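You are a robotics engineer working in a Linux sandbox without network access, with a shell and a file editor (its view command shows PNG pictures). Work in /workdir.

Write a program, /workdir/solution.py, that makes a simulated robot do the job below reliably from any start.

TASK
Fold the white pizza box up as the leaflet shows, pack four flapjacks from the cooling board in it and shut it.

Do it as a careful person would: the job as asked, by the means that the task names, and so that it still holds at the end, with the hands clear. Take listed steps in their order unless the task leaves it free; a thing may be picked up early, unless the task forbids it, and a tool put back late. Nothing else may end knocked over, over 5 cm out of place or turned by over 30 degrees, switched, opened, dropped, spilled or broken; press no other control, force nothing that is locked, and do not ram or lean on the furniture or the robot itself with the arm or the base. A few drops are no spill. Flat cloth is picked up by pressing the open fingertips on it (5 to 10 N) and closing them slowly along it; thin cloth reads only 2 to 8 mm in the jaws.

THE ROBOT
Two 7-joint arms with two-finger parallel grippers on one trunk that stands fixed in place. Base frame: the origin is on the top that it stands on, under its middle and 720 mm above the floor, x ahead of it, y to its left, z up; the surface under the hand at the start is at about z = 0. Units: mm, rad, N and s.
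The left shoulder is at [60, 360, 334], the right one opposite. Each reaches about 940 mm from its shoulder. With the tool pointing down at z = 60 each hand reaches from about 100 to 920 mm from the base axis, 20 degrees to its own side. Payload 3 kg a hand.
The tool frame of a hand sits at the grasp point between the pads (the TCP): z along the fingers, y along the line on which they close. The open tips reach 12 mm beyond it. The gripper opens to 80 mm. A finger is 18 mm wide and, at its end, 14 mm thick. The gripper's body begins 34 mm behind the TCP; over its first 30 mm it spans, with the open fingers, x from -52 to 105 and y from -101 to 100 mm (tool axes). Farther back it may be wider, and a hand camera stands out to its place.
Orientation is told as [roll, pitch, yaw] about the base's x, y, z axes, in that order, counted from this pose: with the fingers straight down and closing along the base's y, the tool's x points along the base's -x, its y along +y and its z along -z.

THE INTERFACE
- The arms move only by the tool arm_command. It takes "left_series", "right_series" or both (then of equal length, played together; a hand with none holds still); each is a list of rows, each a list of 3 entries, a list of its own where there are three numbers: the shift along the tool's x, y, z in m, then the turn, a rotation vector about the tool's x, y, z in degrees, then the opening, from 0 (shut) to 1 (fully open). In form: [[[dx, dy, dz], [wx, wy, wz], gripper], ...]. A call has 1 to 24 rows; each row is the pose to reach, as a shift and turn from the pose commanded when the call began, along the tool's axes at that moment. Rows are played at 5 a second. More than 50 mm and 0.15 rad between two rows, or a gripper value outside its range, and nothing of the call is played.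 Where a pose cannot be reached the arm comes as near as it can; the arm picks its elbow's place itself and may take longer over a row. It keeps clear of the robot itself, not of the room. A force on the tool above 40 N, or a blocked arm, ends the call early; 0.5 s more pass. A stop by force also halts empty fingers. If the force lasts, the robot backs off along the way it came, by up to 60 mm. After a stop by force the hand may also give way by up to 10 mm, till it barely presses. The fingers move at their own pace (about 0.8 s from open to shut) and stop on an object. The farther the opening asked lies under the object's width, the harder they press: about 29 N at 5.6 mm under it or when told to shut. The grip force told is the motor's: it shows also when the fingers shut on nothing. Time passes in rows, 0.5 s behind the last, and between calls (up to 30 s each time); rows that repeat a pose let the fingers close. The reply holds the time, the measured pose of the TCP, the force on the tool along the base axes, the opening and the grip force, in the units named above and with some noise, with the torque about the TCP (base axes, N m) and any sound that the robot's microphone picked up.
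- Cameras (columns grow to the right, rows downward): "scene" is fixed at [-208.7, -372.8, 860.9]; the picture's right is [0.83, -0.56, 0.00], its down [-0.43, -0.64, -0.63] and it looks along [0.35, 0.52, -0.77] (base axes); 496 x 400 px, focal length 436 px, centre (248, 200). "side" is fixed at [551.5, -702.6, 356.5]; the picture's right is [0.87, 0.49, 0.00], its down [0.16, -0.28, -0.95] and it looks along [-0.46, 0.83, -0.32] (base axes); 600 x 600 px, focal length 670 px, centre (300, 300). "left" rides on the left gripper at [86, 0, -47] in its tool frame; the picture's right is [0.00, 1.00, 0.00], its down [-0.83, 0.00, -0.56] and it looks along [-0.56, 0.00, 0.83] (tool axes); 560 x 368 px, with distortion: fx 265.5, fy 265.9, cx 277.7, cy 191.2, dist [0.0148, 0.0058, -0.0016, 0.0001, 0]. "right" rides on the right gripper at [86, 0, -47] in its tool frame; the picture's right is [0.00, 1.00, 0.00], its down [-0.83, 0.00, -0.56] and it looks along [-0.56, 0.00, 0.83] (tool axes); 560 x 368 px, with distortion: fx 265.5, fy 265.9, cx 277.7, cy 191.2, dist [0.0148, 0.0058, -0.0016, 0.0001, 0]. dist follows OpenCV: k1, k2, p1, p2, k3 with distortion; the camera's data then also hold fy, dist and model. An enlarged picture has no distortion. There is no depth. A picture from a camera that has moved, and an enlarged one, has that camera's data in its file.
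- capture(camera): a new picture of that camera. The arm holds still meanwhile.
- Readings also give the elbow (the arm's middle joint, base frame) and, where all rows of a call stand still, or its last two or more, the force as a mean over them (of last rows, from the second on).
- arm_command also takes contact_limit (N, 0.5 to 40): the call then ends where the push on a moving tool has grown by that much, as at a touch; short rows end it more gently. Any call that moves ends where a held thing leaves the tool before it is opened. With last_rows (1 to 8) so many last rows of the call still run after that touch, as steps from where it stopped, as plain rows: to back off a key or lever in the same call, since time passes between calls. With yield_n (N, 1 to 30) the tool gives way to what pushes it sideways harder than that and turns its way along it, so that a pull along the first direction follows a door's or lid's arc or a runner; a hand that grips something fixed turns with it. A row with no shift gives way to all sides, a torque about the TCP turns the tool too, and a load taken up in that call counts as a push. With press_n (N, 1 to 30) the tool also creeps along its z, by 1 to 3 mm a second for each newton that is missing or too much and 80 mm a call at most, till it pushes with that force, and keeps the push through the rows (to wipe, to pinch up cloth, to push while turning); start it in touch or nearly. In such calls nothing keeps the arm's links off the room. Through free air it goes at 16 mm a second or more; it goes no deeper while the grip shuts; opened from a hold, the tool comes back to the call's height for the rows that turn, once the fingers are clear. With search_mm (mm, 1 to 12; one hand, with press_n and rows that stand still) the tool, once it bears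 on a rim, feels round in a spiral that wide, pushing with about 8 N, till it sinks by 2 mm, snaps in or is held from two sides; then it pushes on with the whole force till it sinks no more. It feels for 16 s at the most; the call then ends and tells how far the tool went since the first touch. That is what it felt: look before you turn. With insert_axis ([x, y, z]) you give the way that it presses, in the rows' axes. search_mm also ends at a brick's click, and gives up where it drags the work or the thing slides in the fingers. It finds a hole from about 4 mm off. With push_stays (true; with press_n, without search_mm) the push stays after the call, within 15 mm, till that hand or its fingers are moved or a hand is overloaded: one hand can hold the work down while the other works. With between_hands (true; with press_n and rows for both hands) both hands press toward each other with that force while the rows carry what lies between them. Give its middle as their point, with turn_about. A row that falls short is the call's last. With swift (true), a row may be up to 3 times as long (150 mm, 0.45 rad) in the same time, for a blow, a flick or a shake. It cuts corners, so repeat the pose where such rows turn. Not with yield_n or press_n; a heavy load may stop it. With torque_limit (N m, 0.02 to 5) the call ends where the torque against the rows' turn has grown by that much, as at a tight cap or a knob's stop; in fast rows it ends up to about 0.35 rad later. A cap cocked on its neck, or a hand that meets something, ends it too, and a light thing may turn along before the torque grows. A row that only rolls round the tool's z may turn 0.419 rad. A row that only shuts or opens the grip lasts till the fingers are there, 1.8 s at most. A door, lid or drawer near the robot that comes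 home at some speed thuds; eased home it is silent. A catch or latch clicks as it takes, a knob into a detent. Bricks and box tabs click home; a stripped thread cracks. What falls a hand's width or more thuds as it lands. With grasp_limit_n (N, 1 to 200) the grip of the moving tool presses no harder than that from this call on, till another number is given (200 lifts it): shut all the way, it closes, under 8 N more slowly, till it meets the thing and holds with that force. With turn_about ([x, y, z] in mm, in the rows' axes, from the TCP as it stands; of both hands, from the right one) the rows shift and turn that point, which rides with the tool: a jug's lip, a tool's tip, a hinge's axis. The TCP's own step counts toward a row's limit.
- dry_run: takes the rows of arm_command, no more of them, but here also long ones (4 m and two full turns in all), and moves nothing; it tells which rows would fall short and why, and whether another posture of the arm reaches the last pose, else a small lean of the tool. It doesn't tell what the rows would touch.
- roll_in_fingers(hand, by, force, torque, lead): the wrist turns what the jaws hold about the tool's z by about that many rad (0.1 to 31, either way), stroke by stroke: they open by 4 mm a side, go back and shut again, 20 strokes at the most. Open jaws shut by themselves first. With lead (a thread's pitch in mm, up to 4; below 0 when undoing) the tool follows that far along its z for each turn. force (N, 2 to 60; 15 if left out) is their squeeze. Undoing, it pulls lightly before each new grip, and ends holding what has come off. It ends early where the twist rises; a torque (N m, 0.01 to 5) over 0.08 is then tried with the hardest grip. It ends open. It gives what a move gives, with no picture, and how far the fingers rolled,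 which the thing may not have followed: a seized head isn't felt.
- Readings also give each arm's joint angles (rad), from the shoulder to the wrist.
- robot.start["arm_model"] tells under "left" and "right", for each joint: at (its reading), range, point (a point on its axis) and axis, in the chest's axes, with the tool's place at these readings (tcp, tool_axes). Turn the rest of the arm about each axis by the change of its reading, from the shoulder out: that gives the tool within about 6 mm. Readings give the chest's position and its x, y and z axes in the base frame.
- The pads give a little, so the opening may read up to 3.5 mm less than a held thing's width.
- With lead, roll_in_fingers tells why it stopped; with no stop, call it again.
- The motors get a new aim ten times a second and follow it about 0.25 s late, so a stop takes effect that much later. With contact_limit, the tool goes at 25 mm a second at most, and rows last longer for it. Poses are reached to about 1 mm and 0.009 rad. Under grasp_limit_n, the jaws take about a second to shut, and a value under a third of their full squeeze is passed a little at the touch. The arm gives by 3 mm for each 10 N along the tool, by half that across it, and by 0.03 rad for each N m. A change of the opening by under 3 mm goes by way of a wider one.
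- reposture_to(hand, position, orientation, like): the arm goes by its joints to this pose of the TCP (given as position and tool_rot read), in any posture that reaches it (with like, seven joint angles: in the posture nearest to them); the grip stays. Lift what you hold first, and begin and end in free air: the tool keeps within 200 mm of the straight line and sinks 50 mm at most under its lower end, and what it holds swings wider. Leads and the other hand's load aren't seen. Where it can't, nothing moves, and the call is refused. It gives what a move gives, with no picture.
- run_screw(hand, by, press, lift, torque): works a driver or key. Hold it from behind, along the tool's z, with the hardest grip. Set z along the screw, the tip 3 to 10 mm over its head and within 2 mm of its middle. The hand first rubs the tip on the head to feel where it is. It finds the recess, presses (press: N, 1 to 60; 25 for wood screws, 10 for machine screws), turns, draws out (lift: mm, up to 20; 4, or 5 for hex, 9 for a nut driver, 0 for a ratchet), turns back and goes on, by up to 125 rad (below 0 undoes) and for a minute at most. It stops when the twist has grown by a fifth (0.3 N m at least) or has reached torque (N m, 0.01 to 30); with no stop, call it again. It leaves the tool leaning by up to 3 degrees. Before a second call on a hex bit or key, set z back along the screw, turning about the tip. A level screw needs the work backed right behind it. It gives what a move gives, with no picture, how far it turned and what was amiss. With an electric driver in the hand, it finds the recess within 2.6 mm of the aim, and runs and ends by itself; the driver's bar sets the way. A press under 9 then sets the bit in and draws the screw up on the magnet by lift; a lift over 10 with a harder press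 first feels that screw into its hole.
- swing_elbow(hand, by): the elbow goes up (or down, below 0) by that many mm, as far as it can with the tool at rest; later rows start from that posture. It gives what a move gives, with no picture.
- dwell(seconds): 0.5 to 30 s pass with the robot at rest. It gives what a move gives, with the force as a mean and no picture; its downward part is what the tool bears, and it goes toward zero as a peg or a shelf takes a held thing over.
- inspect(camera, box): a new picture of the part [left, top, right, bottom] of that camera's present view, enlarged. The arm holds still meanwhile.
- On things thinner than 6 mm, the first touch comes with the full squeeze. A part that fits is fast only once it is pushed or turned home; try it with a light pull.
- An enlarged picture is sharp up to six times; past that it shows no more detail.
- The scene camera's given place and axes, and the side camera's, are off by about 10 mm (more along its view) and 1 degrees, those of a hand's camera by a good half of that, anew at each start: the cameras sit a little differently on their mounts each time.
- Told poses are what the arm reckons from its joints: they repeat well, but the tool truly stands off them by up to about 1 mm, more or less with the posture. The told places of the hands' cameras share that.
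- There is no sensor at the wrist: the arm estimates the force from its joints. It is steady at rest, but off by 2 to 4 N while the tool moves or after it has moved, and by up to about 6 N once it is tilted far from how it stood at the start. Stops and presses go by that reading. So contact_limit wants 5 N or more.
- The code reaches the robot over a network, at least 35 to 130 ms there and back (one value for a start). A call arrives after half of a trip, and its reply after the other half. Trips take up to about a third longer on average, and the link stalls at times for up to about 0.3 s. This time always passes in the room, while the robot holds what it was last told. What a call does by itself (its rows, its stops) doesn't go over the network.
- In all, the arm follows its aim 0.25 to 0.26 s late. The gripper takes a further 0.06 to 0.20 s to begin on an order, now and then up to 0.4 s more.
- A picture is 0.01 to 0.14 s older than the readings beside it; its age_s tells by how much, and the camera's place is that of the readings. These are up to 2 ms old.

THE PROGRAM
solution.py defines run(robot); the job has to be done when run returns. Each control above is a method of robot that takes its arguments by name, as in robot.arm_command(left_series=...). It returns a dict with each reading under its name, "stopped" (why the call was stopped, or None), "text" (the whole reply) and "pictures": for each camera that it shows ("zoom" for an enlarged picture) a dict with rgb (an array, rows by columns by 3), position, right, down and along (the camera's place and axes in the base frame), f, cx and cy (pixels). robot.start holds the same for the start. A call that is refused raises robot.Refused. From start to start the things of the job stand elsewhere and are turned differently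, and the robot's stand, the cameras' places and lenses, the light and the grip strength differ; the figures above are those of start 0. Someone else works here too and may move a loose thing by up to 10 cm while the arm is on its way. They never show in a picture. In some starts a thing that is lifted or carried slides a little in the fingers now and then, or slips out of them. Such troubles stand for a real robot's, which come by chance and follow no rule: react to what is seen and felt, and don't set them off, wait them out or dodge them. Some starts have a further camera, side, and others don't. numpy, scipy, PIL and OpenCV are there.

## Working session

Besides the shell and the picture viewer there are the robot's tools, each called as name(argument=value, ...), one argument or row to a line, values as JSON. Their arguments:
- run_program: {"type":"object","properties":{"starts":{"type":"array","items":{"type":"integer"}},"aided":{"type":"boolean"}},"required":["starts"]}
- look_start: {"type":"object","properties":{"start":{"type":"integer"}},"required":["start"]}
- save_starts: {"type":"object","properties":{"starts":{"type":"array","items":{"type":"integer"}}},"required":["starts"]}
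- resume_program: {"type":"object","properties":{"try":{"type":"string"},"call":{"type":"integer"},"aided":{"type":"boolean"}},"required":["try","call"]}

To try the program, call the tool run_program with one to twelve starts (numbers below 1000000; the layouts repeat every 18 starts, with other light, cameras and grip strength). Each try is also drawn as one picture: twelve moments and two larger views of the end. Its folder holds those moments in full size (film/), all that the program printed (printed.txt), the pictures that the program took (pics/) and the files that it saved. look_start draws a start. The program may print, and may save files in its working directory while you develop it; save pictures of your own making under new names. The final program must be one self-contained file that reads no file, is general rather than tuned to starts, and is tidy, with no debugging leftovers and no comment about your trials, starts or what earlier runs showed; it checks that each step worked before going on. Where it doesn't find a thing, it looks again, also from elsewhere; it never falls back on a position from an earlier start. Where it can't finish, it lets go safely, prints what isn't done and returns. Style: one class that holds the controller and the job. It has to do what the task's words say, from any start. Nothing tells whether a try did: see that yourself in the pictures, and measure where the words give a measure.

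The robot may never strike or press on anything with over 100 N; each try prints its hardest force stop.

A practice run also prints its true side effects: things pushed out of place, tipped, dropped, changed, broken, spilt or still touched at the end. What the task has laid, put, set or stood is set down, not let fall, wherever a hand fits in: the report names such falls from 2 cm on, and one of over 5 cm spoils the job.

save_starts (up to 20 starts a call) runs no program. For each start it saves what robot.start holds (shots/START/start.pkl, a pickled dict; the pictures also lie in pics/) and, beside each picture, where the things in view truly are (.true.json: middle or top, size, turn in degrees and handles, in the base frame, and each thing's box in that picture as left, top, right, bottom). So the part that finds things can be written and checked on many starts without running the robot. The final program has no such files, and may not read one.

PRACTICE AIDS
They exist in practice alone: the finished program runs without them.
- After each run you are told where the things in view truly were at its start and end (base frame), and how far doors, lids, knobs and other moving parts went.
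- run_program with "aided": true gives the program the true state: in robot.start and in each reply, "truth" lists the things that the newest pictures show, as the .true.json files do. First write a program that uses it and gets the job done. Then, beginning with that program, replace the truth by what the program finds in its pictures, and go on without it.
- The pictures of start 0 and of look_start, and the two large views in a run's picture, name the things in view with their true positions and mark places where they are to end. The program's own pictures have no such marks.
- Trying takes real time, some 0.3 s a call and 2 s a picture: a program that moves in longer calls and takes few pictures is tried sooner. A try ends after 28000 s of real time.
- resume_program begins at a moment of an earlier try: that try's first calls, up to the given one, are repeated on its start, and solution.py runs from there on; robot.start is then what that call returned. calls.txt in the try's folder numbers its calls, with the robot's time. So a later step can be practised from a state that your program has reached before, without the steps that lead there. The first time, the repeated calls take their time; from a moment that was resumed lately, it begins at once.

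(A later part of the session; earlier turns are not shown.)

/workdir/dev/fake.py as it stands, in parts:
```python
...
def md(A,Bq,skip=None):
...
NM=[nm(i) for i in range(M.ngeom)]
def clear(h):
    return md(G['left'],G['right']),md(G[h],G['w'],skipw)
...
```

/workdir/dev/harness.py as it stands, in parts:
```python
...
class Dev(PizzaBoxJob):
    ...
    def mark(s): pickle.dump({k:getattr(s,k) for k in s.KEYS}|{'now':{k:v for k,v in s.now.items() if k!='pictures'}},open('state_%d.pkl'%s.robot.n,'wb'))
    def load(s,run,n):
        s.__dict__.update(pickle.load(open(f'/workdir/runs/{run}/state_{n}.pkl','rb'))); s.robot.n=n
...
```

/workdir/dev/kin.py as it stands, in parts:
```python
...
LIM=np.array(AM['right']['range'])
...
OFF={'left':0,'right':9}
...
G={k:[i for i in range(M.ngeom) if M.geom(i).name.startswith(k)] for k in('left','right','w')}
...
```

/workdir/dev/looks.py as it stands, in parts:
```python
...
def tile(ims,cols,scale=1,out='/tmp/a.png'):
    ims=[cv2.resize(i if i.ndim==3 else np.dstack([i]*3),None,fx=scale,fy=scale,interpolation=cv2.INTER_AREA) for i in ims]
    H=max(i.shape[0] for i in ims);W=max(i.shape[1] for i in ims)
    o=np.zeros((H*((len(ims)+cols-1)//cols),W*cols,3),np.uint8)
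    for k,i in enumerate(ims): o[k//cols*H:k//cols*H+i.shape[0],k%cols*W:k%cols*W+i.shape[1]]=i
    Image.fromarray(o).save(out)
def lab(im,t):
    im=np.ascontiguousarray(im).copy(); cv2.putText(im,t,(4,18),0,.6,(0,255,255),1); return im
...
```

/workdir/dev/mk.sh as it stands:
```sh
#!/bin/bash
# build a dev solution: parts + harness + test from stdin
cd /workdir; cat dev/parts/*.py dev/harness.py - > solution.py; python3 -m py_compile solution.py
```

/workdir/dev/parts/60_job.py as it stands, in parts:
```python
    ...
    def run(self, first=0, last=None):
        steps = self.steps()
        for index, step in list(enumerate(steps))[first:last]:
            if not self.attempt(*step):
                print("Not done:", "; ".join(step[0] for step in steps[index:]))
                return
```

```bash
cd /workdir/dev; cat fake.py kin.py selfc.py see.py looks.py sum.sh log.sh ed.py inhand.py
```

```text
"""kinematic dry run of solution.py: clearances and joint margins per call"""
import sys; sys.path.insert(0,'/workdir/dev'); sys.path.insert(0,'/workdir')
from kin import *
import kin
def nm(i): return M.geom(i).name
def skipw(a,b): return (b=='w_table' and a[-2:] in('l0','t1','t2','f1','f2','l1')) or a[-2:] in ('l0','l1','l2') or (b in('w_cakes','w_board') and a[-2:] in('t1','t2','f1','f2'))
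def md(A,Bq,skip=None):
    best=(99,'','')
    for i in A:
        for j in Bq:
            if np.linalg.norm(D.geom_xpos[i]-D.geom_xpos[j])-M.geom_rbound[i]-M.geom_rbound[j]>best[0]/1000: continue
            if skip and skip(NM[i],NM[j]): continue
            d=mujoco.mj_geomDistance(M,D,i,j,0.1,None)*1000
            if d<best[0] and d!=0: best=(round(d),NM[i],NM[j])
    return best
NM=[nm(i) for i in range(M.ngeom)]
def clear(h):
    return md(G['left'],G['right']),md(G[h],G['w'],skipw)
class Fake:
    Refused=ValueError
    def __init__(s,start=0,box=None,verbose=True):
        d=pickle.load(open(f'/workdir/shots/{start}/start.pkl','rb'))
        s.q={h:np.array(d[h+'_joint angles']) for h in OFF}; s.w={h:80 for h in OFF}; s.cmd={h:fk(h,s.q[h]) for h in OFF}; s.t=0; s.box=box; s.verbose=verbose; s.log=[]
        s.start=s.reply()
    def reply(s,stopped=None):
        r={'stopped':stopped,'text':'','clock':s.t,'truth':[{'name':'white pizza box','centre':[*s.box[:2],2],'yaw':s.box[2]-90,'tilt':0}]}
        for h in OFF:
            p,R=s.cmd[h]; r[h+'_position']=p; r[h+'_tool_rot']=R2rpy(R); r[h+'_grip_width']=s.w[h]; r[h+'_ft_force']=[0,0,0]; r[h+'_joint angles']=s.q[h]
        return r
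    def begin(s): s.a=(99,'',''); s.b=(99,'',''); s.m=(9,0); s.e=0
    def check(s,h):
        for k in OFF: setq(k,s.q[k],s.w[k])
        a,b=clear(h); s.a=min(s.a,a); s.b=min(s.b,b)
        m=np.minimum(s.q[h]-LIM[:,0],LIM[:,1]-s.q[h]); s.m=min(s.m,(round(m.min(),2),m.argmin()+1))
    def end(s,h,kind):
        f=sys._getframe(3)
        while f.f_code.co_name in('play','settle','touch','posture','posture_base','wait','look','pinch','meets_edge','<lambda>'): f=f.f_back
        s.log.append((f.f_code.co_name,h,s.a,s.b,s.m,s.e))
        bad=s.a[0]<15 or s.b[0]<10 or s.m[0]<.1 or s.e>.5
        if s.verbose and (bad or s.verbose>1): print('%4.0f'%s.t,f.f_code.co_name[:12],f.f_lineno,h[0],kind,'arms',*s.a,'| world',*s.b,'| j%d %.2f'%s.m[::-1],'ERR %.0f'%s.e if s.e>.5 else '',np.array2string(s.q[h],precision=2))
    def arm_command(s,left_series=None,right_series=None,**kw):
        S={h:r for h,r in(('left',left_series),('right',right_series)) if r}; C=dict(s.cmd); s.begin()
        n=len(left_series or right_series)
        if 'contact_limit' in kw: n=max(1,n//2)
        for i in range(n):
            for h in S:
                d,w,g=S[h][i]; p0,Ra=C[h]
                p,R=p0+Ra@V(*d)*1000,Ra@Rot.from_rotvec(w,degrees=True).as_matrix()
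                for P in B.seg(None,s.cmd[h],(p,R),15,.05): s.q[h],e=ik(h,s.q[h],*P)
                s.cmd[h]=(p,R); s.w[h]=g*80; s.e=max(s.e,e)
            for h in S: s.check(h)
            s.t+=.2
        s.t+=.6
        for h in S: s.end(h,'')
        return s.reply('touch' if 'contact_limit' in kw else None)
    def reposture_to(s,hand,position,orientation,like):
        s.begin(); s.cmd[hand]=(V(*position),rpy2R(orientation)); q0=s.q[hand]; q,s.e=ik(hand,like,*s.cmd[hand],it=100)
        for k in np.linspace(0,1,15): s.q[hand]=q0+(q-q0)*k; s.check(hand)
        s.t+=3; s.end(hand,'POST'); return s.reply()
    def dwell(s,seconds): s.t+=seconds; return s.reply()
    def capture(s,**k): return s.reply()
    inspect=capture
if __name__=='__main__':
    import solution as S
    a=[float(x) for x in sys.argv[1:]]+[1,0,0,0,0][len(sys.argv)-1:]
    f=Fake(int(a[1]),(S.WORK_PLACE[0]+a[2],S.WORK_PLACE[1]+a[3],a[4]),int(a[0])); j=S.Dev(f); j.robot.quiet=True; j.fake=True; j.clicks=2
    j.meets_edge=lambda *a:j.play() or True; j.check_grip=lambda *a:0; j.bare=j.ear_is_in=lambda *a:True
    S.search=lambda p,m,mo,place,span,*a:[V(150,-125,0) if span==180 else V(*place)]; S.fit=lambda p,m,mo,place,sl:(place,m,1)
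    bx=100 if a[1] in(3,16) else 150; C=[V(bx+52,134,8,7),V(bx+52,226,8,-1),V(bx-52,134,8,3),V(bx-52,226,8,6)]
    j.find_cakes=lambda foot,near,span,n:[near] if n==1 else [C.pop(0)] if foot==8 else [V(*(j.origin+j.axes@V(u,v,3)),0) for u in(-34.5,37) for v in(-26,26)]
    j.width=lambda h:50
    S.test(j); print('time',round(f.t))
import numpy as np, pickle, mujoco
from scipy.spatial.transform import Rotation as Rot
from base import *
AM=pickle.load(open('/workdir/shots/0/start.pkl','rb'))['arm_model']
LIM=np.array(AM['right']['range'])
def arm_xml(h):
    m=1 if h=='right' else -1
    return f'''<body name="{h}0" pos="0.06 {-0.36*m} 0.001">
 <geom name="{h}_l0" type="capsule" fromto="0 0 0.03 0 0 0.1" size="0.075"/>
 <body pos="0 0 0.333"><joint name="{h}1"/><geom name="{h}_l1" type="capsule" fromto="0 0 -0.2 0 0 -0.05" size="0.06"/>
 <body quat="1 -1 0 0"><joint name="{h}2"/><geom name="{h}_l2" type="capsule" fromto="0 0 -0.07 0 0 0.07" size="0.06"/>
 <body pos="0 -0.316 0" quat="1 1 0 0"><joint name="{h}3"/><geom name="{h}_l3" type="capsule" fromto="0 0 -0.22 0 0 -0.07" size="0.06"/>
 <body pos="0.0825 0 0" quat="1 1 0 0"><joint name="{h}4"/><geom name="{h}_l4" type="capsule" fromto="0 0 -0.06 0 0 0.06" size="0.058"/>
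 <body pos="-0.0825 0.384 0" quat="1 -1 0 0"><joint name="{h}5"/><geom name="{h}_l5a" type="capsule" fromto="0 0 -0.31 0 0 -0.21" size="0.058"/>
   <geom name="{h}_l5b" type="capsule" fromto="0 0.06 -0.2 0 0.095 -0.04" size="0.03"/><geom name="{h}_l5c" type="cylinder" fromto="0 0.015 0 0 0.125 0" size="0.049"/>
 <body quat="1 1 0 0"><joint name="{h}6"/><geom name="{h}_l6a" type="cylinder" fromto="0 0 -0.02 0 0 0.05" size="0.048"/><geom name="{h}_l6b" type="cylinder" fromto="0.088 -0.052 0 0.088 0.08 0" size="0.044"/>
   <geom name="{h}_l6c" type="capsule" fromto="0 0 0.005 0.088 0.02 0" size="0.045"/>
 <body pos="0.088 0 0" quat="1 1 0 0"><joint name="{h}7"/><geom name="{h}_l7" type="cylinder" fromto="0 0 0.05 0 0 0.107" size="0.044"/>
 <body name="{h}_tcp" pos="0 0 0.207" euler="0 0 180">
   <geom name="{h}_nub" type="box" pos="0 0.06 -0.125" size="0.03 0.028 0.018"/>
   <geom name="{h}_hand" type="mesh" mesh="hand"/>
   <geom name="{h}_bbox" type="box" pos="-0.04 0 -0.06" size="0.012 0.02 0.018"/>
   <geom name="{h}_cam" type="box" pos="0.087 0 -0.067" euler="0 -34 0" size="0.014 0.014 0.014"/>
   <geom name="{h}_stalk" type="capsule" fromto="0.03 0 -0.092 0.08 0 -0.07" size="0.007"/>
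   <body><joint name="{h}f1" type="slide" axis="0 1 0"/><geom name="{h}_f1" type="mesh" mesh="fing"/><geom name="{h}_t1" type="box" pos="0 0.0067 0.0033" size="0.0088 0.0067 0.0087"/></body>
   <body euler="0 0 180"><joint name="{h}f2" type="slide" axis="0 1 0"/><geom name="{h}_f2" type="mesh" mesh="fing"/><geom name="{h}_t2" type="box" pos="0 0.0067 0.0033" size="0.0088 0.0067 0.0087"/></body>
 </body></body></body></body></body></body></body></body></body>'''
def vs(L): return ' '.join('%g'%(c/1000) for p in L for c in p)
HAND=[(sx*x,sy*y,z) for sx in(-1,1) for sy in(-1,1) for x,y,z in((17,96,-34),(21,101,-42),(28,99,-95),(28,88,-106))]
FING=[(sx*x,y,z) for sx in(-1,1) for x,y,z in((9,9,-5.4),(9,15,-5.4),(10.5,25,-22),(10.5,25,-34),(10.5,11,-34))]
XML=f'''<mujoco><compiler angle="degree"/><default><geom contype="0" conaffinity="0"/></default><asset><mesh name="hand" vertex="{vs(HAND)}"/><mesh name="fing" vertex="{vs(FING)}"/></asset><worldbody>
<geom name="w_table" type="box" pos="0.3 0 -0.02" size="0.4 0.8 0.02"/>
<geom name="w_foot" type="cylinder" fromto="0 0 0 0 0 0.09" size="0.05"/>
<geom name="w_bracket" type="box" pos="-0.01 0 0.10" size="0.085 0.035 0.015"/>
<geom name="w_pole" type="capsule" fromto="0.004 0 0.1 -0.183 0 0.9" size="0.022"/>
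<geom name="w_board" type="box" pos="0.125 0.18 0.004" size="0.12 0.11 0.004"/>
<geom name="w_cakes" type="box" pos="0.125 0.18 0.019" size="0.105 0.072 0.011"/>
<geom name="w_sill" type="box" pos="0.65 -0.48 0.012" size="0.05 0.3 0.014"/><geom name="w_frame" type="box" pos="0.71 -0.5 0.4" size="0.04 0.3 0.4"/><geom name="w_wall" type="box" pos="0.75 0 0.5" size="0.05 0.8 0.5"/>
<geom name="w_leaflet" type="mesh" mesh="leaf"/>
{arm_xml('left')}{arm_xml('right')}</worldbody><asset><mesh name="leaf" vertex="{vs([(x,y,z) for y in (68,530) for x,z in ((325 if y<100 else 295,0),(570,0),(475 if y<100 else 445,265),(540,265))])}"/></asset></mujoco>'''
M=mujoco.MjModel.from_xml_string(XML); D=mujoco.MjData(M)
def std(h,q):
    m=1 if h=='right' else -1
    return np.array([m*q[0],q[1],m*q[2],-q[3],m*q[4],np.pi-q[5],m*q[6]])
SG={h:np.array([m,1,m,-1,m,-1,m]) for h,m in(('right',1),('left',-1))}
OFF={'left':0,'right':9}
def setq(h,q,w=None):
    D.qpos[OFF[h]:OFF[h]+7]=std(h,q)
    if w is not None: D.qpos[OFF[h]+7:OFF[h]+9]=w/2000
    mujoco.mj_kinematics(M,D)
def fk(h,q):
    setq(h,q); b=D.body(h+'_tcp'); return b.xpos*1000,b.xmat.reshape(3,3).copy()
def jac(h):
    p=D.body(h+'_tcp').xpos; a=D.xaxis[OFF[h]:OFF[h]+7]; c=D.xanchor[OFF[h]:OFF[h]+7]
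    return np.r_[np.cross(a,p-c).T,a.T]*SG[h]
G={k:[i for i in range(M.ngeom) if M.geom(i).name.startswith(k)] for k in('left','right','w')}
def mind(A,Bq,skip=None):
    best=(200,'','')
    for i in A:
        for j in Bq:
            if np.linalg.norm(D.geom_xpos[i]-D.geom_xpos[j])-M.geom_rbound[i]-M.geom_rbound[j]>best[0]/1000: continue
            if skip and skip(M.geom(i).name,M.geom(j).name): continue
            d=mujoco.mj_geomDistance(M,D,i,j,0.2,None)*1000
            if d<best[0]: best=(round(d,1),M.geom(i).name,M.geom(j).name)
    return best
def ik(h,q,p,R,it=30,W=np.ones(7)):
    q=np.array(q,float)
    for k in range(it):
        a,A=fk(h,q); e=np.r_[(p-a)/1000,Rot.from_matrix(R@A.T).as_rotvec()]
        if np.abs(e).max()<2e-5: break
        J=jac(h)*W
        for _ in range(3):
            d=W*(J.T@np.linalg.solve(J@J.T+1e-5*np.eye(6),e)); d*=min(1,.3/np.abs(d).max())
            bad=(q+d<LIM[:,0])|(q+d>LIM[:,1])
            if not bad.any(): break
            J[:,bad]=0
        q=np.clip(q+d,LIM[:,0],LIM[:,1])
    return q,np.linalg.norm(e[:3])*1000+np.linalg.norm(e[3:])*200
import sys,pickle,re
from fake import *
def selfd(h,q,w=40):
    setq(h,q,w); A=[i for i in G[h] if NM[i].split('_')[1] in('l0','l1','l2')]; Bq=[i for i in G[h] if NM[i].split('_')[1] in('l5b','l5c','l6a','l6b','l6c','l7','hand','cam','nub')]
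    return md(A,Bq)
def rows(run):
    H=pickle.load(open(f'/workdir/runs/{run}/hist.pkl','rb')); L=[l for l in open(f'/workdir/runs/{run}/printed.txt') if re.match(r'\d+ ',l)]
    return list(zip(H,L))
if __name__=='__main__':
    np.set_printoptions(precision=2,suppress=True,linewidth=200); lim=float(sys.argv[2]); last={}
    for r,l in rows(sys.argv[1]):
        for h in OFF:
            if h+'_position' in r:
                q=np.array(r[h+'_joint angles']); d=selfd(h,q)
                if d[0]<lim and np.abs(last.get(h,0)-q).max()>.08: print(*l.split()[:2],h[0],np.round(r[h+'_position']),q,d[0],d[1][-2:],d[2].split('_')[1]); last[h]=q
import pickle,glob,sys,os
exec(open('/workdir/dev/parts/10_head.py').read()+open('/workdir/dev/parts/15_see.py').read())
sys.path.insert(0,'/workdir/dev')
from looks import tile,lab,short
np.set_printoptions(precision=1,suppress=True,linewidth=200)
def ld(f):
    r=pickle.load(open(f,'rb')); p=r['pictures']['right']; p['warm']=warmth(p); p['truth']=r.get('truth'); p['file']=f; return p
def true_box(p):
    T={t['name']:t for t in p['truth']}; t=T['white pizza box']; yaw=t['yaw']+90
    ys=[np.degrees(np.arctan2(u['axis'][1],u['axis'][0])) for n,u in T.items() if n[16:] in('back wall','lid','lid flap','left side','right side','front wall')]
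    if ys: yaw+=np.mean([(y-yaw+45)%90-45 for y in ys])
    return vec(t['centre'][0],t['centre'][1],yaw)
def angles(p): return {t['name'][16:]:t['now'] for t in p['truth'] if 'now' in t and 'pizza' in t['name']}
def draw(p,shape,place,mount,s=2,im=None):
    if im is None: im=cv2.resize(p['rgb'],None,fx=s,fy=s,interpolation=cv2.INTER_CUBIC)
    v=camera(p,mount,place); P,N=outline(p,*v,shape); px=project(p,*v,P); o=edges(shape['warm']*p['warm'],px,N,4)
    for q,k in zip(px,o): cv2.circle(im,tuple(np.round(q*s-.5).astype(int)),1,(0,255,0) if abs(k)<3 else (255,0,0),-1)
    return lab(im,short(p['file']))
import pickle,glob,sys,numpy as np,cv2
from PIL import Image
def tile(ims,cols,scale=1,out='/tmp/a.png'):
    ims=[cv2.resize(i if i.ndim==3 else np.dstack([i]*3),None,fx=scale,fy=scale,interpolation=cv2.INTER_AREA) for i in ims]
    H=max(i.shape[0] for i in ims);W=max(i.shape[1] for i in ims)
    o=np.zeros((H*((len(ims)+cols-1)//cols),W*cols,3),np.uint8)
    for k,i in enumerate(ims): o[k//cols*H:k//cols*H+i.shape[0],k%cols*W:k%cols*W+i.shape[1]]=i
    Image.fromarray(o).save(out)
def lab(im,t):
    im=np.ascontiguousarray(im).copy(); cv2.putText(im,t,(4,18),0,.6,(0,255,255),1); return im
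def ld(f):
    r=pickle.load(open(f,'rb')); return r,list(r['pictures'].values())[0]
def short(f): return f.split('/')[-2][:3]+'_'+f.split('/')[-2][9:]+' '+f.split('/')[-1][5:-4]
if __name__=='__main__':
    fs=sys.argv[3:]
    tile([lab(ld(f)[1]['rgb'],short(f)) for f in fs],int(sys.argv[1]),float(sys.argv[2]))
#!/bin/bash
# sum.sh RUN : surveys, troubles and the lines before them
sed 's/cake([^)]*) *//g; s/ *$//; s/  */ /g; s/\[ /[/g; s/(the readings are.*//; s/the force on the tool passed its limit at//' /workdir/runs/$1/printed.txt | awk -v B=${B:-2} -v V=${V:-1} '
/^[0-9]+ /{ if ($0 !~ /capt/) {h[n++%B]=$0}; next }
/^STEP/{ if (V>1) print; next }
/^ (survey|cakes)/{ if (V>0) print; next }
/./{ for(i=0;i<B;i++) if (h[(n+i)%B]!="") print "   > " h[(n+i)%B]; delete h; print }' | cut -c1-${W:-200}
#!/bin/bash
# log.sh RUNDIR from to : calls from..to of a run, without cakes unless CAKE=1
f=/workdir/runs/$1/printed.txt
awk -v a=${2:-0} -v b=${3:-9999} '{ if ($1 ~ /^[0-9]+$/) n=$1; if (n>=a && n<=b) print }' $f | { if [ -z "$CAKE" ]; then sed 's/cake([^)]*) *//g'; else cat; fi; } | sed 's/ *$//; s/  */ /g; s/\[ /[/g' | grep -v '^$' | grep -v '^ *File\|^Traceback\|^ *\^\|^ raise\|capt t0$' | cut -c1-${W:-260}
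import glob
def rep(a,b,n=1):
    fs=[f for f in sorted(glob.glob('/workdir/dev/parts/*.py')) if a in open(f).read()]
    c=sum(open(f).read().count(a) for f in fs); assert c==n,(a,c)
    for f in fs: s=open(f).read(); open(f,'w').write(s.replace(a,b))
def meth(name,text):
    import re
    for f in sorted(glob.glob('/workdir/dev/parts/*.py')):
        s=open(f).read(); m=re.search(r'^( *)def %s\(.*\n((\1 .*)?\n)*'%name,s,re.M)
        if m:
            old=m[0].rstrip('\n')+'\n'; e=m.start()+len(old)
            open(f,'w').write(s[:m.start()]+text.lstrip('\n')+(s[e:] if text else s[m.end():])); return
    raise KeyError(name)
import sys,pickle,re,numpy as np
from scipy.spatial.transform import Rotation as R
np.set_printoptions(precision=0,suppress=True,linewidth=200)
for run in sys.argv[1:]:
    H=pickle.load(open(f'/workdir/runs/{run}/hist.pkl','rb')); L=[l for l in open(f'/workdir/runs/{run}/printed.txt') if re.match(r'\d+ ',l)]
    print('==',run,end=''); last=None
    for r,l in zip(H,L):
        if 'right_position' not in r or not r.get('truth'): continue
        if not(40<r['right_grip_width']<54 and r['right_grip_force']>1.5): last=None; continue
        A=R.from_euler('xyz',r['right_tool_rot']).as_matrix()@np.diag([-1,1,-1.])
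        c=[(A.T@(np.array(t['centre'])-r['right_position']),t['tilt']) for t in r['truth'] if t['name']=='flapjack']
        c=[x for x in c if np.linalg.norm(x[0])<40]
        if c and (last is None or np.abs(c[0][0]-last).max()>1.8): print('\n ' if last is None else ' ->',*l.split()[:2],c[0][0],'t%d'%c[0][1],end=''); last=c[0][0]
    print()
```

```bash
cd /workdir/dev; cp -r parts parts_v4; python3 - <<'E'
s=open('fake.py').read()
s=s.replace('''def clear(h):
    return md(G['left'],G['right']),md(G[h],G['w'],skipw)''','''def clear(h):
    return md(G['left'],G['right']),md(G[h],G['w'],skipw)
SA={h:[i for i in G[h] if NM[i].split('_')[1] in('l0','l1','l2')] for h in OFF}; SB={h:[i for i in G[h] if NM[i].split('_')[1] in('l5b','l5c','l6a','l6b','l6c','l7','hand','cam','nub')] for h in OFF}''')
s=s.replace("s.m=(9,0); s.e=0","s.m=(9,0); s.e=0; s.sd=(99,0)")
s=s.replace("        m=np.minimum(s.q[h]-LIM","        s.sd=min(s.sd,(md(SA[h],SB[h])[0],tuple(D.body(h+'_tcp').xpos.round(3)*1000)),key=lambda x:x[0])\n        m=np.minimum(s.q[h]-LIM")
s=s.replace("or s.e>.5\n","or s.e>.5 or s.sd[0]<42\n")
s=s.replace("'| j%d %.2f'%s.m[::-1],","'| j%d %.2f'%s.m[::-1],'| self %d %s'%(s.sd[0],np.array(s.sd[1]).astype(int)) if s.sd[0]<60 else '',")
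open('fake.py','w').write(s)
E
./mk.sh <<'E'
def test(j): j.run(); j.mark()
E
python3 fake.py 1 3 2>&1 | cut -c1-220
```

```text
STEP 0 lay the blank out after call 0
   9 find_blank 458 r  arms 99   | world 21 right_hand w_bracket | j4 0.05   [ 0.99 -0.04  0.22  2.99  0.99  0.71  0.28]
  10 draw_blank 502 r  arms 99   | world 8 right_hand w_bracket | j4 0.07   [1.03 0.23 0.28 2.91 1.26 0.55 0.05]
STEP 1 fold the left side up after call 10
  39 hold 521 r POST arms 99   | world 99   | j4 0.10 | self 30 [ 342 -162   80]  [-0.83  0.28  1.12  2.9  -0.74  0.08 -0.57]
  81 let_go 531 r  arms 62 left_bbox right_bbox | world 68 right_cam w_table | j4 0.16 | self 36 [ 342 -162   66]  [-0.58  0.3   0.85  2.88 -0.82  0.02 -0.51]
  86 survey 477 r  arms 57 left_l6b right_l6b | world 99   | j4 0.12 | self 34 [ 342 -162  106]  [-1.23  0.26  2.11  2.54 -0.49  1.09 -0.34]
STEP 2 fold the right side up after call 30
  91 fold_right_s 1018 r  arms 99   | world 99   | j4 0.24 | self 41 [ 390 -242   90]  [-1.26  0.36  1.38  2.8  -0.95  0.44 -0.56]
 100 fold_over 549 r  arms 85 left_bbox right_bbox | world 99   | j4 0.18 | self 26 [ 370 -241   89]  [-1.33  0.34  1.45  2.86 -0.96  0.41 -0.54]
 103 fold_over 549 r POST arms 79 left_bbox right_bbox | world 99   | j4 0.13 | self 26 [ 370 -241   89]  [-0.96  0.09  1.21  2.91 -0.41  0.21 -0.92]
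 122 fold_over 574 r  arms 14 left_bbox right_bbox | world 54 right_hand w_table | j4 0.25   [-0.19  0.43  0.4   2.72 -1.08 -0.01 -0.32]
STEP 3 turn the ears in after call 49
STEP 4 roll the front wall and click its tabs after call 78
 258 roll_front 636 l  arms 10 left_nub right_l5c | world 34 left_hand w_bracket | j4 0.49   [ 1.21  0.26  0.02  2.55 -0.02  0.34 -0.32]
 262 roll_front 642 l  arms 13 left_hand right_bbox | world 37 left_hand w_bracket | j4 0.49   [ 1.15  0.35  0.01  2.49 -0.01  0.3  -0.41]
 263 roll_front 649 l  arms 12 left_hand right_bbox | world 72 left_hand w_bracket | j4 0.55   [ 1.15  0.39  0.    2.48 -0.01  0.28 -0.41]
 265 roll_front 649 l  arms 11 left_hand right_bbox | world 66 left_hand w_table | j4 0.56   [ 1.15  0.42  0.    2.47 -0.01  0.26 -0.41]
 266 roll_front 649 l  arms 10 left_hand right_bbox | world 56 left_hand w_table | j4 0.57   [ 1.15  0.44  0.    2.46 -0.01  0.23 -0.41]
 267 roll_front 651 l  arms 10 left_hand right_bbox | world 57 left_hand w_table | j4 0.57   [ 1.15  0.44  0.    2.46 -0.01  0.23 -0.41]
 268 roll_front 653 l  arms 10 left_hand right_bbox | world 57 left_hand w_table | j4 0.56   [ 1.16  0.43  0.    2.47 -0.01  0.24 -0.4 ]
 269 roll_front 653 l  arms 11 left_hand right_bbox | world 59 left_hand w_table | j4 0.56   [ 1.16  0.43  0.    2.47 -0.01  0.24 -0.4 ]
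 270 let_go 531 r  arms 8 left_hand right_bbox | world 78 right_cam w_table | j4 0.50   [-0.86  0.75  1.31  2.54 -0.83  0.87 -1.98]
 277 click_tabs 659 r POST arms 43 left_nub right_hand | world 99   | j6 0.08   [ 0.42  0.29 -0.24  2.41 -2.54 -0.49  1.22]
 289 click_tabs 676 r  arms 35 left_l7 right_bbox | world 99   | j6 0.09   [ 0.21  0.3  -0.03  2.36 -2.67 -0.49  1.33]
 292 click_tabs 676 r POST arms 37 left_nub right_hand | world 99   | j6 0.09   [-1.    0.26  1.29  2.69 -0.61  0.45 -0.91]
STEP 5 stand the lid up after call 111
STEP 6 turn the right wing in after call 127
STEP 7 turn the left wing in after call 134
STEP 8 turn the flap in after call 141
STEP 9 set the box by the cooling board after call 148
STEP 10 pack the first flapjack after call 155
 439 put 870 r  arms 99   | world 36 right_bbox w_leaflet | j4 0.21 | self 38 [ 311 -136   65]  [-0.53  0.27  1.02  2.83 -0.94  0.28 -0.17]
 443 put 877 r  arms 99   | world 70 right_hand w_table | j4 0.20 | self 39 [ 311 -136   66]  [-0.5   0.24  1.    2.84 -0.89  0.26 -0.21]
STEP 11 pack the second flapjack after call 171
STEP 12 pack the third flapjack after call 187
 492 pick 845 r  arms 87 left_l0 right_bbox | world 1 right_l5c w_pole | j4 0.62   [ 0.57  0.67  0.94  2.3  -0.96  0.66  0.63]
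 494 pick 853 r  arms 87 left_l0 right_bbox | world -1 right_l5c w_pole | j4 0.75   [ 0.67  0.76  0.82  2.25 -1.08  0.61  0.7 ]
 495 pick 853 r  arms 87 left_l0 right_bbox | world -1 right_l5c w_pole | j4 0.79   [ 0.67  0.76  0.82  2.25 -1.08  0.61  0.7 ]
 496 pick 855 r  arms 87 left_l0 right_bbox | world -1 right_l5c w_pole | j4 0.75   [ 0.61  0.7   0.9   2.28 -1.    0.64  0.65]
 499 pick 858 r  arms 88 left_l0 right_bbox | world 8 right_cam w_bracket | j4 0.51   [ 0.12  0.53  0.91  2.53 -1.02  0.48  0.3 ]
STEP 13 pack the fourth flapjack after call 202
STEP 14 lift the lid after call 217
STEP 15 lower the lid with its wings inside after call 236
 601 draw_lid_dow 926 r  arms 99   | world -14 right_hand w_frame | j4 0.42   [-1.32  0.8   1.53  2.23 -0.86  1.02 -0.69]
 604 draw_lid_dow 926 r POST arms 99   | world -14 right_hand w_frame | j4 0.76   [-1.26  0.51  1.4   2.27 -0.56  0.82 -0.89]
 606 draw_lid_dow 926 l  arms 99   | world 1 left_hand w_leaflet | j4 0.19   [ 0.89  0.41 -0.24  1.83  0.19  0.82 -0.5 ]
 613 draw_lid_dow 932 l  arms 95 left_bbox right_bbox | world -14 right_hand w_frame | j4 0.46   [ 0.6   0.33  0.19  2.09 -0.06  0.62 -0.22]
 613 draw_lid_dow 932 r  arms 95 left_bbox right_bbox | world -14 right_hand w_frame | j4 0.46   [-1.53  0.46  1.65  2.58 -0.59  0.68 -0.79]
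STEP 16 tuck the flap in and shut the lid after call 254
time 688
```

```bash
cd /workdir; ls shots/3/pics shots/21/pics; python3 - <<'E'
import sys; sys.path.insert(0,'dev')
from looks import *
import glob
ims=[]
for s in (3,16,21,34,0,5):
    ims.append(lab(np.array(Image.open(f'shots/{s}/pics/000_scene.png').convert('RGB')),str(s)))
tile(ims,3,1.2)
E
```

```text
shots/21/pics:
000_left.json
000_left.png
000_left.true.json
000_right.json
000_right.png
000_right.true.json
000_scene.json
000_scene.png
000_scene.true.json
000_side.json
000_side.png
000_side.true.json

shots/3/pics:
000_left.json
000_left.png
000_left.true.json
000_right.json
000_right.png
000_right.true.json
000_scene.json
000_scene.png
000_scene.true.json
000_side.json
000_side.png
000_side.true.json
```

View /tmp/a.png

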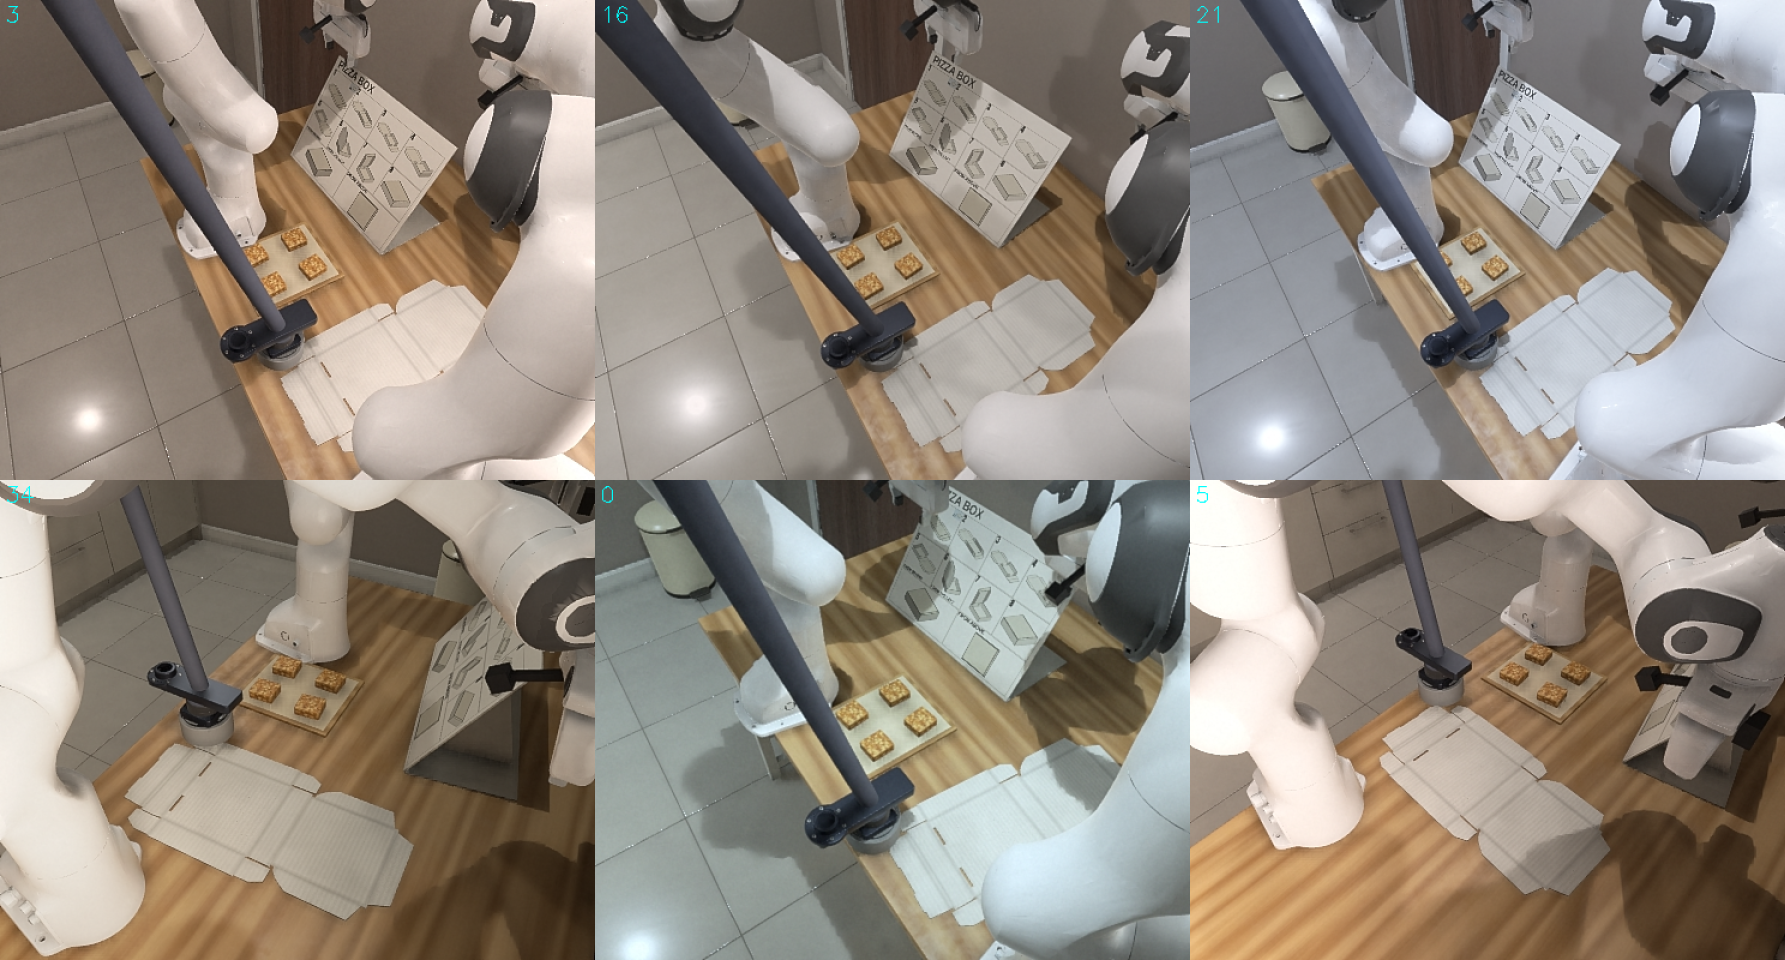

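```bash
cd /workdir; python3 - <<'E'
import json,glob
for s in range(36):
    T={}
    for f in glob.glob(f'shots/{s}/pics/*.true.json'):
        d=json.load(open(f)); d=d if isinstance(d,list) else d.get('things',d)
        for t in d:
            T.setdefault(t['name'],t)
    b=T.get('white pizza box'); c=[t for n,t in T.items() if 'board' in n]; l=[t for n,t in T.items() if 'leaflet' in n]
    print(s,b['centre'],b['yaw'],c and c[0].get('centre',c[0].get('top')),l and l[0].get('centre'),l and l[0].get('yaw'))
E
grep -l "STEP 15" runs/*/printed.txt | tr '\n' ' '
```

```text
0 [159.0, -129.0, 2.0] -95.0 [150.0, 180.0, 4.0] [471.0, 299.0, 133.0] -87.0
1 [170.0, -124.0, 2.0] -86.0 [] [451.0, 296.0, 133.0] -85.0
2 [170.0, -125.0, 2.0] -99.0 [] [452.0, 299.0, 133.0] -88.0
3 [136.0, -126.0, 2.0] -88.0 [] [400.0, 313.0, 133.0] -87.0
4 [168.0, -124.0, 2.0] -92.0 [] [447.0, 292.0, 133.0] -91.0
5 [179.0, -124.0, 2.0] -95.0 [] [469.0, 302.0, 133.0] -81.0
6 [168.0, -112.0, 2.0] -92.0 [150.0, 180.0, 4.0] [468.0, 292.0, 133.0] -98.0
7 [180.0, -126.0, 2.0] -82.0 [150.0, 180.0, 4.0] [441.0, 305.0, 133.0] -93.0
8 [158.0, -114.0, 2.0] -93.0 [] [430.0, 280.0, 133.0] -90.0
9 [188.0, -116.0, 2.0] -91.0 [] [460.0, 300.0, 133.0] -95.0
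10 [159.0, -128.0, 2.0] -92.0 [] [459.0, 318.0, 133.0] -96.0
11 [201.0, -111.0, 2.0] -90.0 [] [453.0, 307.0, 133.0] -91.0
12 [166.0, -126.0, 2.0] -92.0 [] [460.0, 295.0, 133.0] -98.0
13 [158.0, -113.0, 2.0] -88.0 [] [458.0, 313.0, 133.0] -95.0
14 [148.0, -130.0, 2.0] -84.0 [] [466.0, 284.0, 133.0] -88.0
15 [169.0, -132.0, 2.0] -86.0 [] [434.0, 290.0, 133.0] -89.0
16 [134.0, -128.0, 2.0] -88.0 [] [429.0, 296.0, 133.0] -81.0
17 [223.0, -135.0, 2.0] -89.0 [] [457.0, 317.0, 133.0] -97.0
18 [159.0, -129.0, 2.0] -95.0 [] [471.0, 299.0, 133.0] -87.0
19 [170.0, -124.0, 2.0] -86.0 [] [451.0, 296.0, 133.0] -85.0
20 [170.0, -125.0, 2.0] -99.0 [150.0, 180.0, 4.0] [452.0, 299.0, 133.0] -88.0
21 [136.0, -126.0, 2.0] -88.0 [] [400.0, 313.0, 133.0] -87.0
22 [168.0, -124.0, 2.0] -93.0 [] [447.0, 292.0, 133.0] -91.0
23 [179.0, -124.0, 2.0] -95.0 [] [469.0, 302.0, 133.0] -81.0
24 [168.0, -112.0, 2.0] -92.0 [] [468.0, 291.0, 133.0] -98.0
25 [180.0, -126.0, 2.0] -82.0 [] [441.0, 305.0, 133.0] -93.0
26 [158.0, -114.0, 2.0] -93.0 [] [430.0, 280.0, 133.0] -90.0
27 [188.0, -117.0, 2.0] -91.0 [] [460.0, 299.0, 133.0] -95.0
28 [159.0, -128.0, 2.0] -92.0 [] [459.0, 318.0, 133.0] -96.0
29 [201.0, -111.0, 2.0] -90.0 [] [453.0, 307.0, 133.0] -91.0
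30 [166.0, -126.0, 2.0] -92.0 [] [460.0, 295.0, 133.0] -98.0
31 [158.0, -113.0, 2.0] -88.0 [] [458.0, 313.0, 133.0] -95.0
32 [148.0, -130.0, 2.0] -84.0 [] [466.0, 284.0, 133.0] -88.0
33 [169.0, -132.0, 2.0] -86.0 [] [434.0, 290.0, 133.0] -89.0
34 [134.0, -128.0, 2.0] -88.0 [] [429.0, 296.0, 133.0] -81.0
35 [223.0, -135.0, 2.0] -89.0 [] [457.0, 317.0, 133.0] -97.0
runs/083_start14/printed.txt runs/084_start14/printed.txt runs/085_start18/printed.txt runs/085_start22/printed.txt runs/085_start24/printed.txt runs/085_start25/printed.txt 
```

```bash
cd /workdir/dev; ./log.sh 085_start21 100 125 | cut -c1-200; echo; ./log.sh 085_start25 299 335 | cut -c1-200
```

```text
100 roll_front t246 L[-170.1 0.2 18.6] F[-8 1 3] w0.0 iw=3 wt=23
101 roll_front t250 L[-112.1 42.5 78.7] F[-2 -3 2] w33.3 fw=65 iw=11 lfe=84 rfe=85 rs=84 wt=46
102 roll_front t254 L[-74.7 43.2 54.7] F[-2 0 5] w44.9 fw=91 iw=16 lfe=101 ls=85 rfe=97 rs=86 wt=73
103 roll_front t256 L[-70.2 42.7 46.3] F[-1 -1 8] w42.4 iw=27 ls=88 rs=87 wt=79
104 roll_front t258 L[-67.5 42.8 33.8] F[3 -1 4] w36.5 fw=87 iw=29 lfe=90 ls=90 rfe=90 rs=90 wt=98
105 roll_front t260 L[-70. 43.1 24.9] F[3 0 2] w26.4 fw=89 iw=51 stopped in row 4 (left hand): the held thing left the tool; the commanded pose is now the measured one
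106 roll_front t260 L[-71. 43.4 24.5] F[4 -1 2] w26.2 iw=52
107 roll_front t262 L[-72.7 43.5 24.3] F[4 -2 0] w22.6 iw=58
108 roll_front t263 L[-76.1 43.7 26.5] F[7 0 1] w15.8 iw=88 wt=79
109 roll_front t264 L[-76.3 43.7 26.5] F[7 0 1] w15.6 iw=89
roll the front wall and click its tabs: the left hand doesn't hold the rolled wall: its jaws read 15.6 mm
110 back_off t266 R[56.5 -10.9 17.2] F[0 0 3] w63.6 fw=91 iw=105 ls=89 wt=69 stopped in row 6 (right hand): the force on the tool passed its limit at 40 N (the readings are from after the stop); the c
 self.check_grip(hand, what, least, most)
 ~~~~~~~~~~~~~~~^^^^^^^^^^^^^^^^^^^^^^^^^
<run_path>.Trouble: the left hand doesn't hold the rolled wall: its jaws read 15.6 mm
During handling of the above exception, another exception occurred:
 if not k or o or n<=k or sys._getframe(1).f_code.co_name not in s.slow: return super().play(may_stop,**o)
 ~~~~~~~~~~~~^^^^^^^^^^^^^^
<run_path>.Trouble: the right hand was held up: stopped in row 6 (right hand): the force on the tool passed its limit at 40 N (the readings are from after the stop); the commanded pose is now the meas

 survey at [380.7 -169.4 0.8] moved [-3.4 0.5 0.8] share 0.90 err [-2.3 0.6 0.3]
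STEP 16 tuck the flap in and shut the lid after call 299
300 tuck_flap t644 R[110.2 -5.5 38.3] F[2 -3 1] w79.6
301 tuck_flap t647 L[-60.6 42.2 115. ] F[1 0 0] w80.1
302 tuck_flap t648 R[95.9 -5.1 38.4] F[2 -3 3] w79.6 BOX(381,-170,2 y1 t0)
303 tuck_flap t652 L[-60.7 41.9 74.1] F[0 2 1] w80.1 R[96.6 -4.8 38.8] F[1 0 2] w79.6 BOX(366,-170,2 y0 t0) l=77
304 tuck_flap t656 L[-35.4 41.8 68.6] F[-8 3 3] w80.1 l=79 lf=89
305 tuck_flap t658 L[-34.9 41.5 67.8] F[-7 6 20] w80.1 bw=89 lf=90
306 tuck_flap t659 L[-44.5 43.1 74.9] F[1 0 -3] w80.1 BOX(364,-170,2 y1 t0) bw=90
307 tuck_flap t661 L[-60.6 29.1 82.9] F[-7 0 13] w0.0 bw=85 iw=91 l=84 lbe=89 lf=84 rbe=89 wt=88
308 tuck_flap t662 L[-60.6 28.8 82.7] F[0 2 3] w0.0 iw=86 wt=93 stopped in row 7 (left hand): the force on the tool passed its limit at 45 N (the readings are from after the stop); the commanded pose 
tuck the flap in and shut the lid: the left hand was held up: stopped in row 7 (left hand): the force on the tool passed its limit at 45 N (the readings are from after the stop); the commanded pose is
309 back_off t666 R[117.9 -5.5 109.2] F[1 -3 1] w79.6 ls=89
310 back_off t669 L[-70.7 29.7 151.5] F[-1 1 -1] w79.8 BOX(333,-164,2 y12 t0)
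311 survey t672 L[-111.1 301.5 258.7] F[0 -1 -1] w79.8
312 survey t675 R[9.6 25.2 205.2] F[2 -2 2] w79.6
313 survey repo t676 R[9.9 25.1 205.2] F[1 -3 2] w79.6
 survey at [335.5 -163. 12.5] moved [-29.2 6.6 11.6] share 0.82 err [2.5 1. 0.4]
315 tuck_flap t680 R[110.5 -5.2 38.3] F[2 -3 2] w79.6
316 tuck_flap t683 L[-61.1 42.6 114. ] F[-1 1 1] w79.8
317 tuck_flap t684 R[96.2 -5.1 38.5] F[2 -3 1] w79.6
318 tuck_flap t688 L[-60.6 42. 72.4] F[-1 0 2] w79.8 R[95.9 -5.3 38.7] F[5 -5 1] w79.6 BOX(317,-167,2 y12 t0)
319 tuck_flap t692 L[-35.4 42.1 67. ] F[-5 0 0] w80.1 lf=90
320 tuck_flap t694 L[-36. 42. 60.5] F[-5 1 4] w80.1 BOX(319,-167,2 y12 t0) l=87 lf=88
321 tuck_flap t695 L[-44.9 42.7 73.6] F[1 0 -2] w79.8
322 tuck_flap t696 L[-58.2 32.5 74.6] F[1 2 0] w0.0
323 tuck_flap t699 L[-58.3 32.3 55.4] F[-1 1 3] w0.0 bw=87 l=93 lf=86
324 tuck_flap t701 L[-58.5 32.4 52.1] F[-1 2 4] w0.0 l=94
325 tuck_flap dwel t711 L[-58.5 32.5 51.4] F[0 0 4] w0.0 R[95.8 -5.1 38.4] F[1 -4 2] w79.6 lf=84
326 tuck_flap t713 L[-57.9 32.7 130.6] F[0 1 -2] w0.0 R[111.3 -5.1 118.6] F[1 -3 0] w79.6
327 survey t716 L[-5. 305.2 258.1] F[-1 0 -2] w0.0 rlw=87
328 survey t719 R[10.2 25.3 205.1] F[1 -3 0] w79.6
329 survey repo t719 R[10.5 24.9 204.8] F[2 -3 1] w79.6
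 survey at [317.3 -165.8 12.2] moved [-2.5 0.6 -0.3] share 0.96 err [-0.7 1.2 0.1]
```

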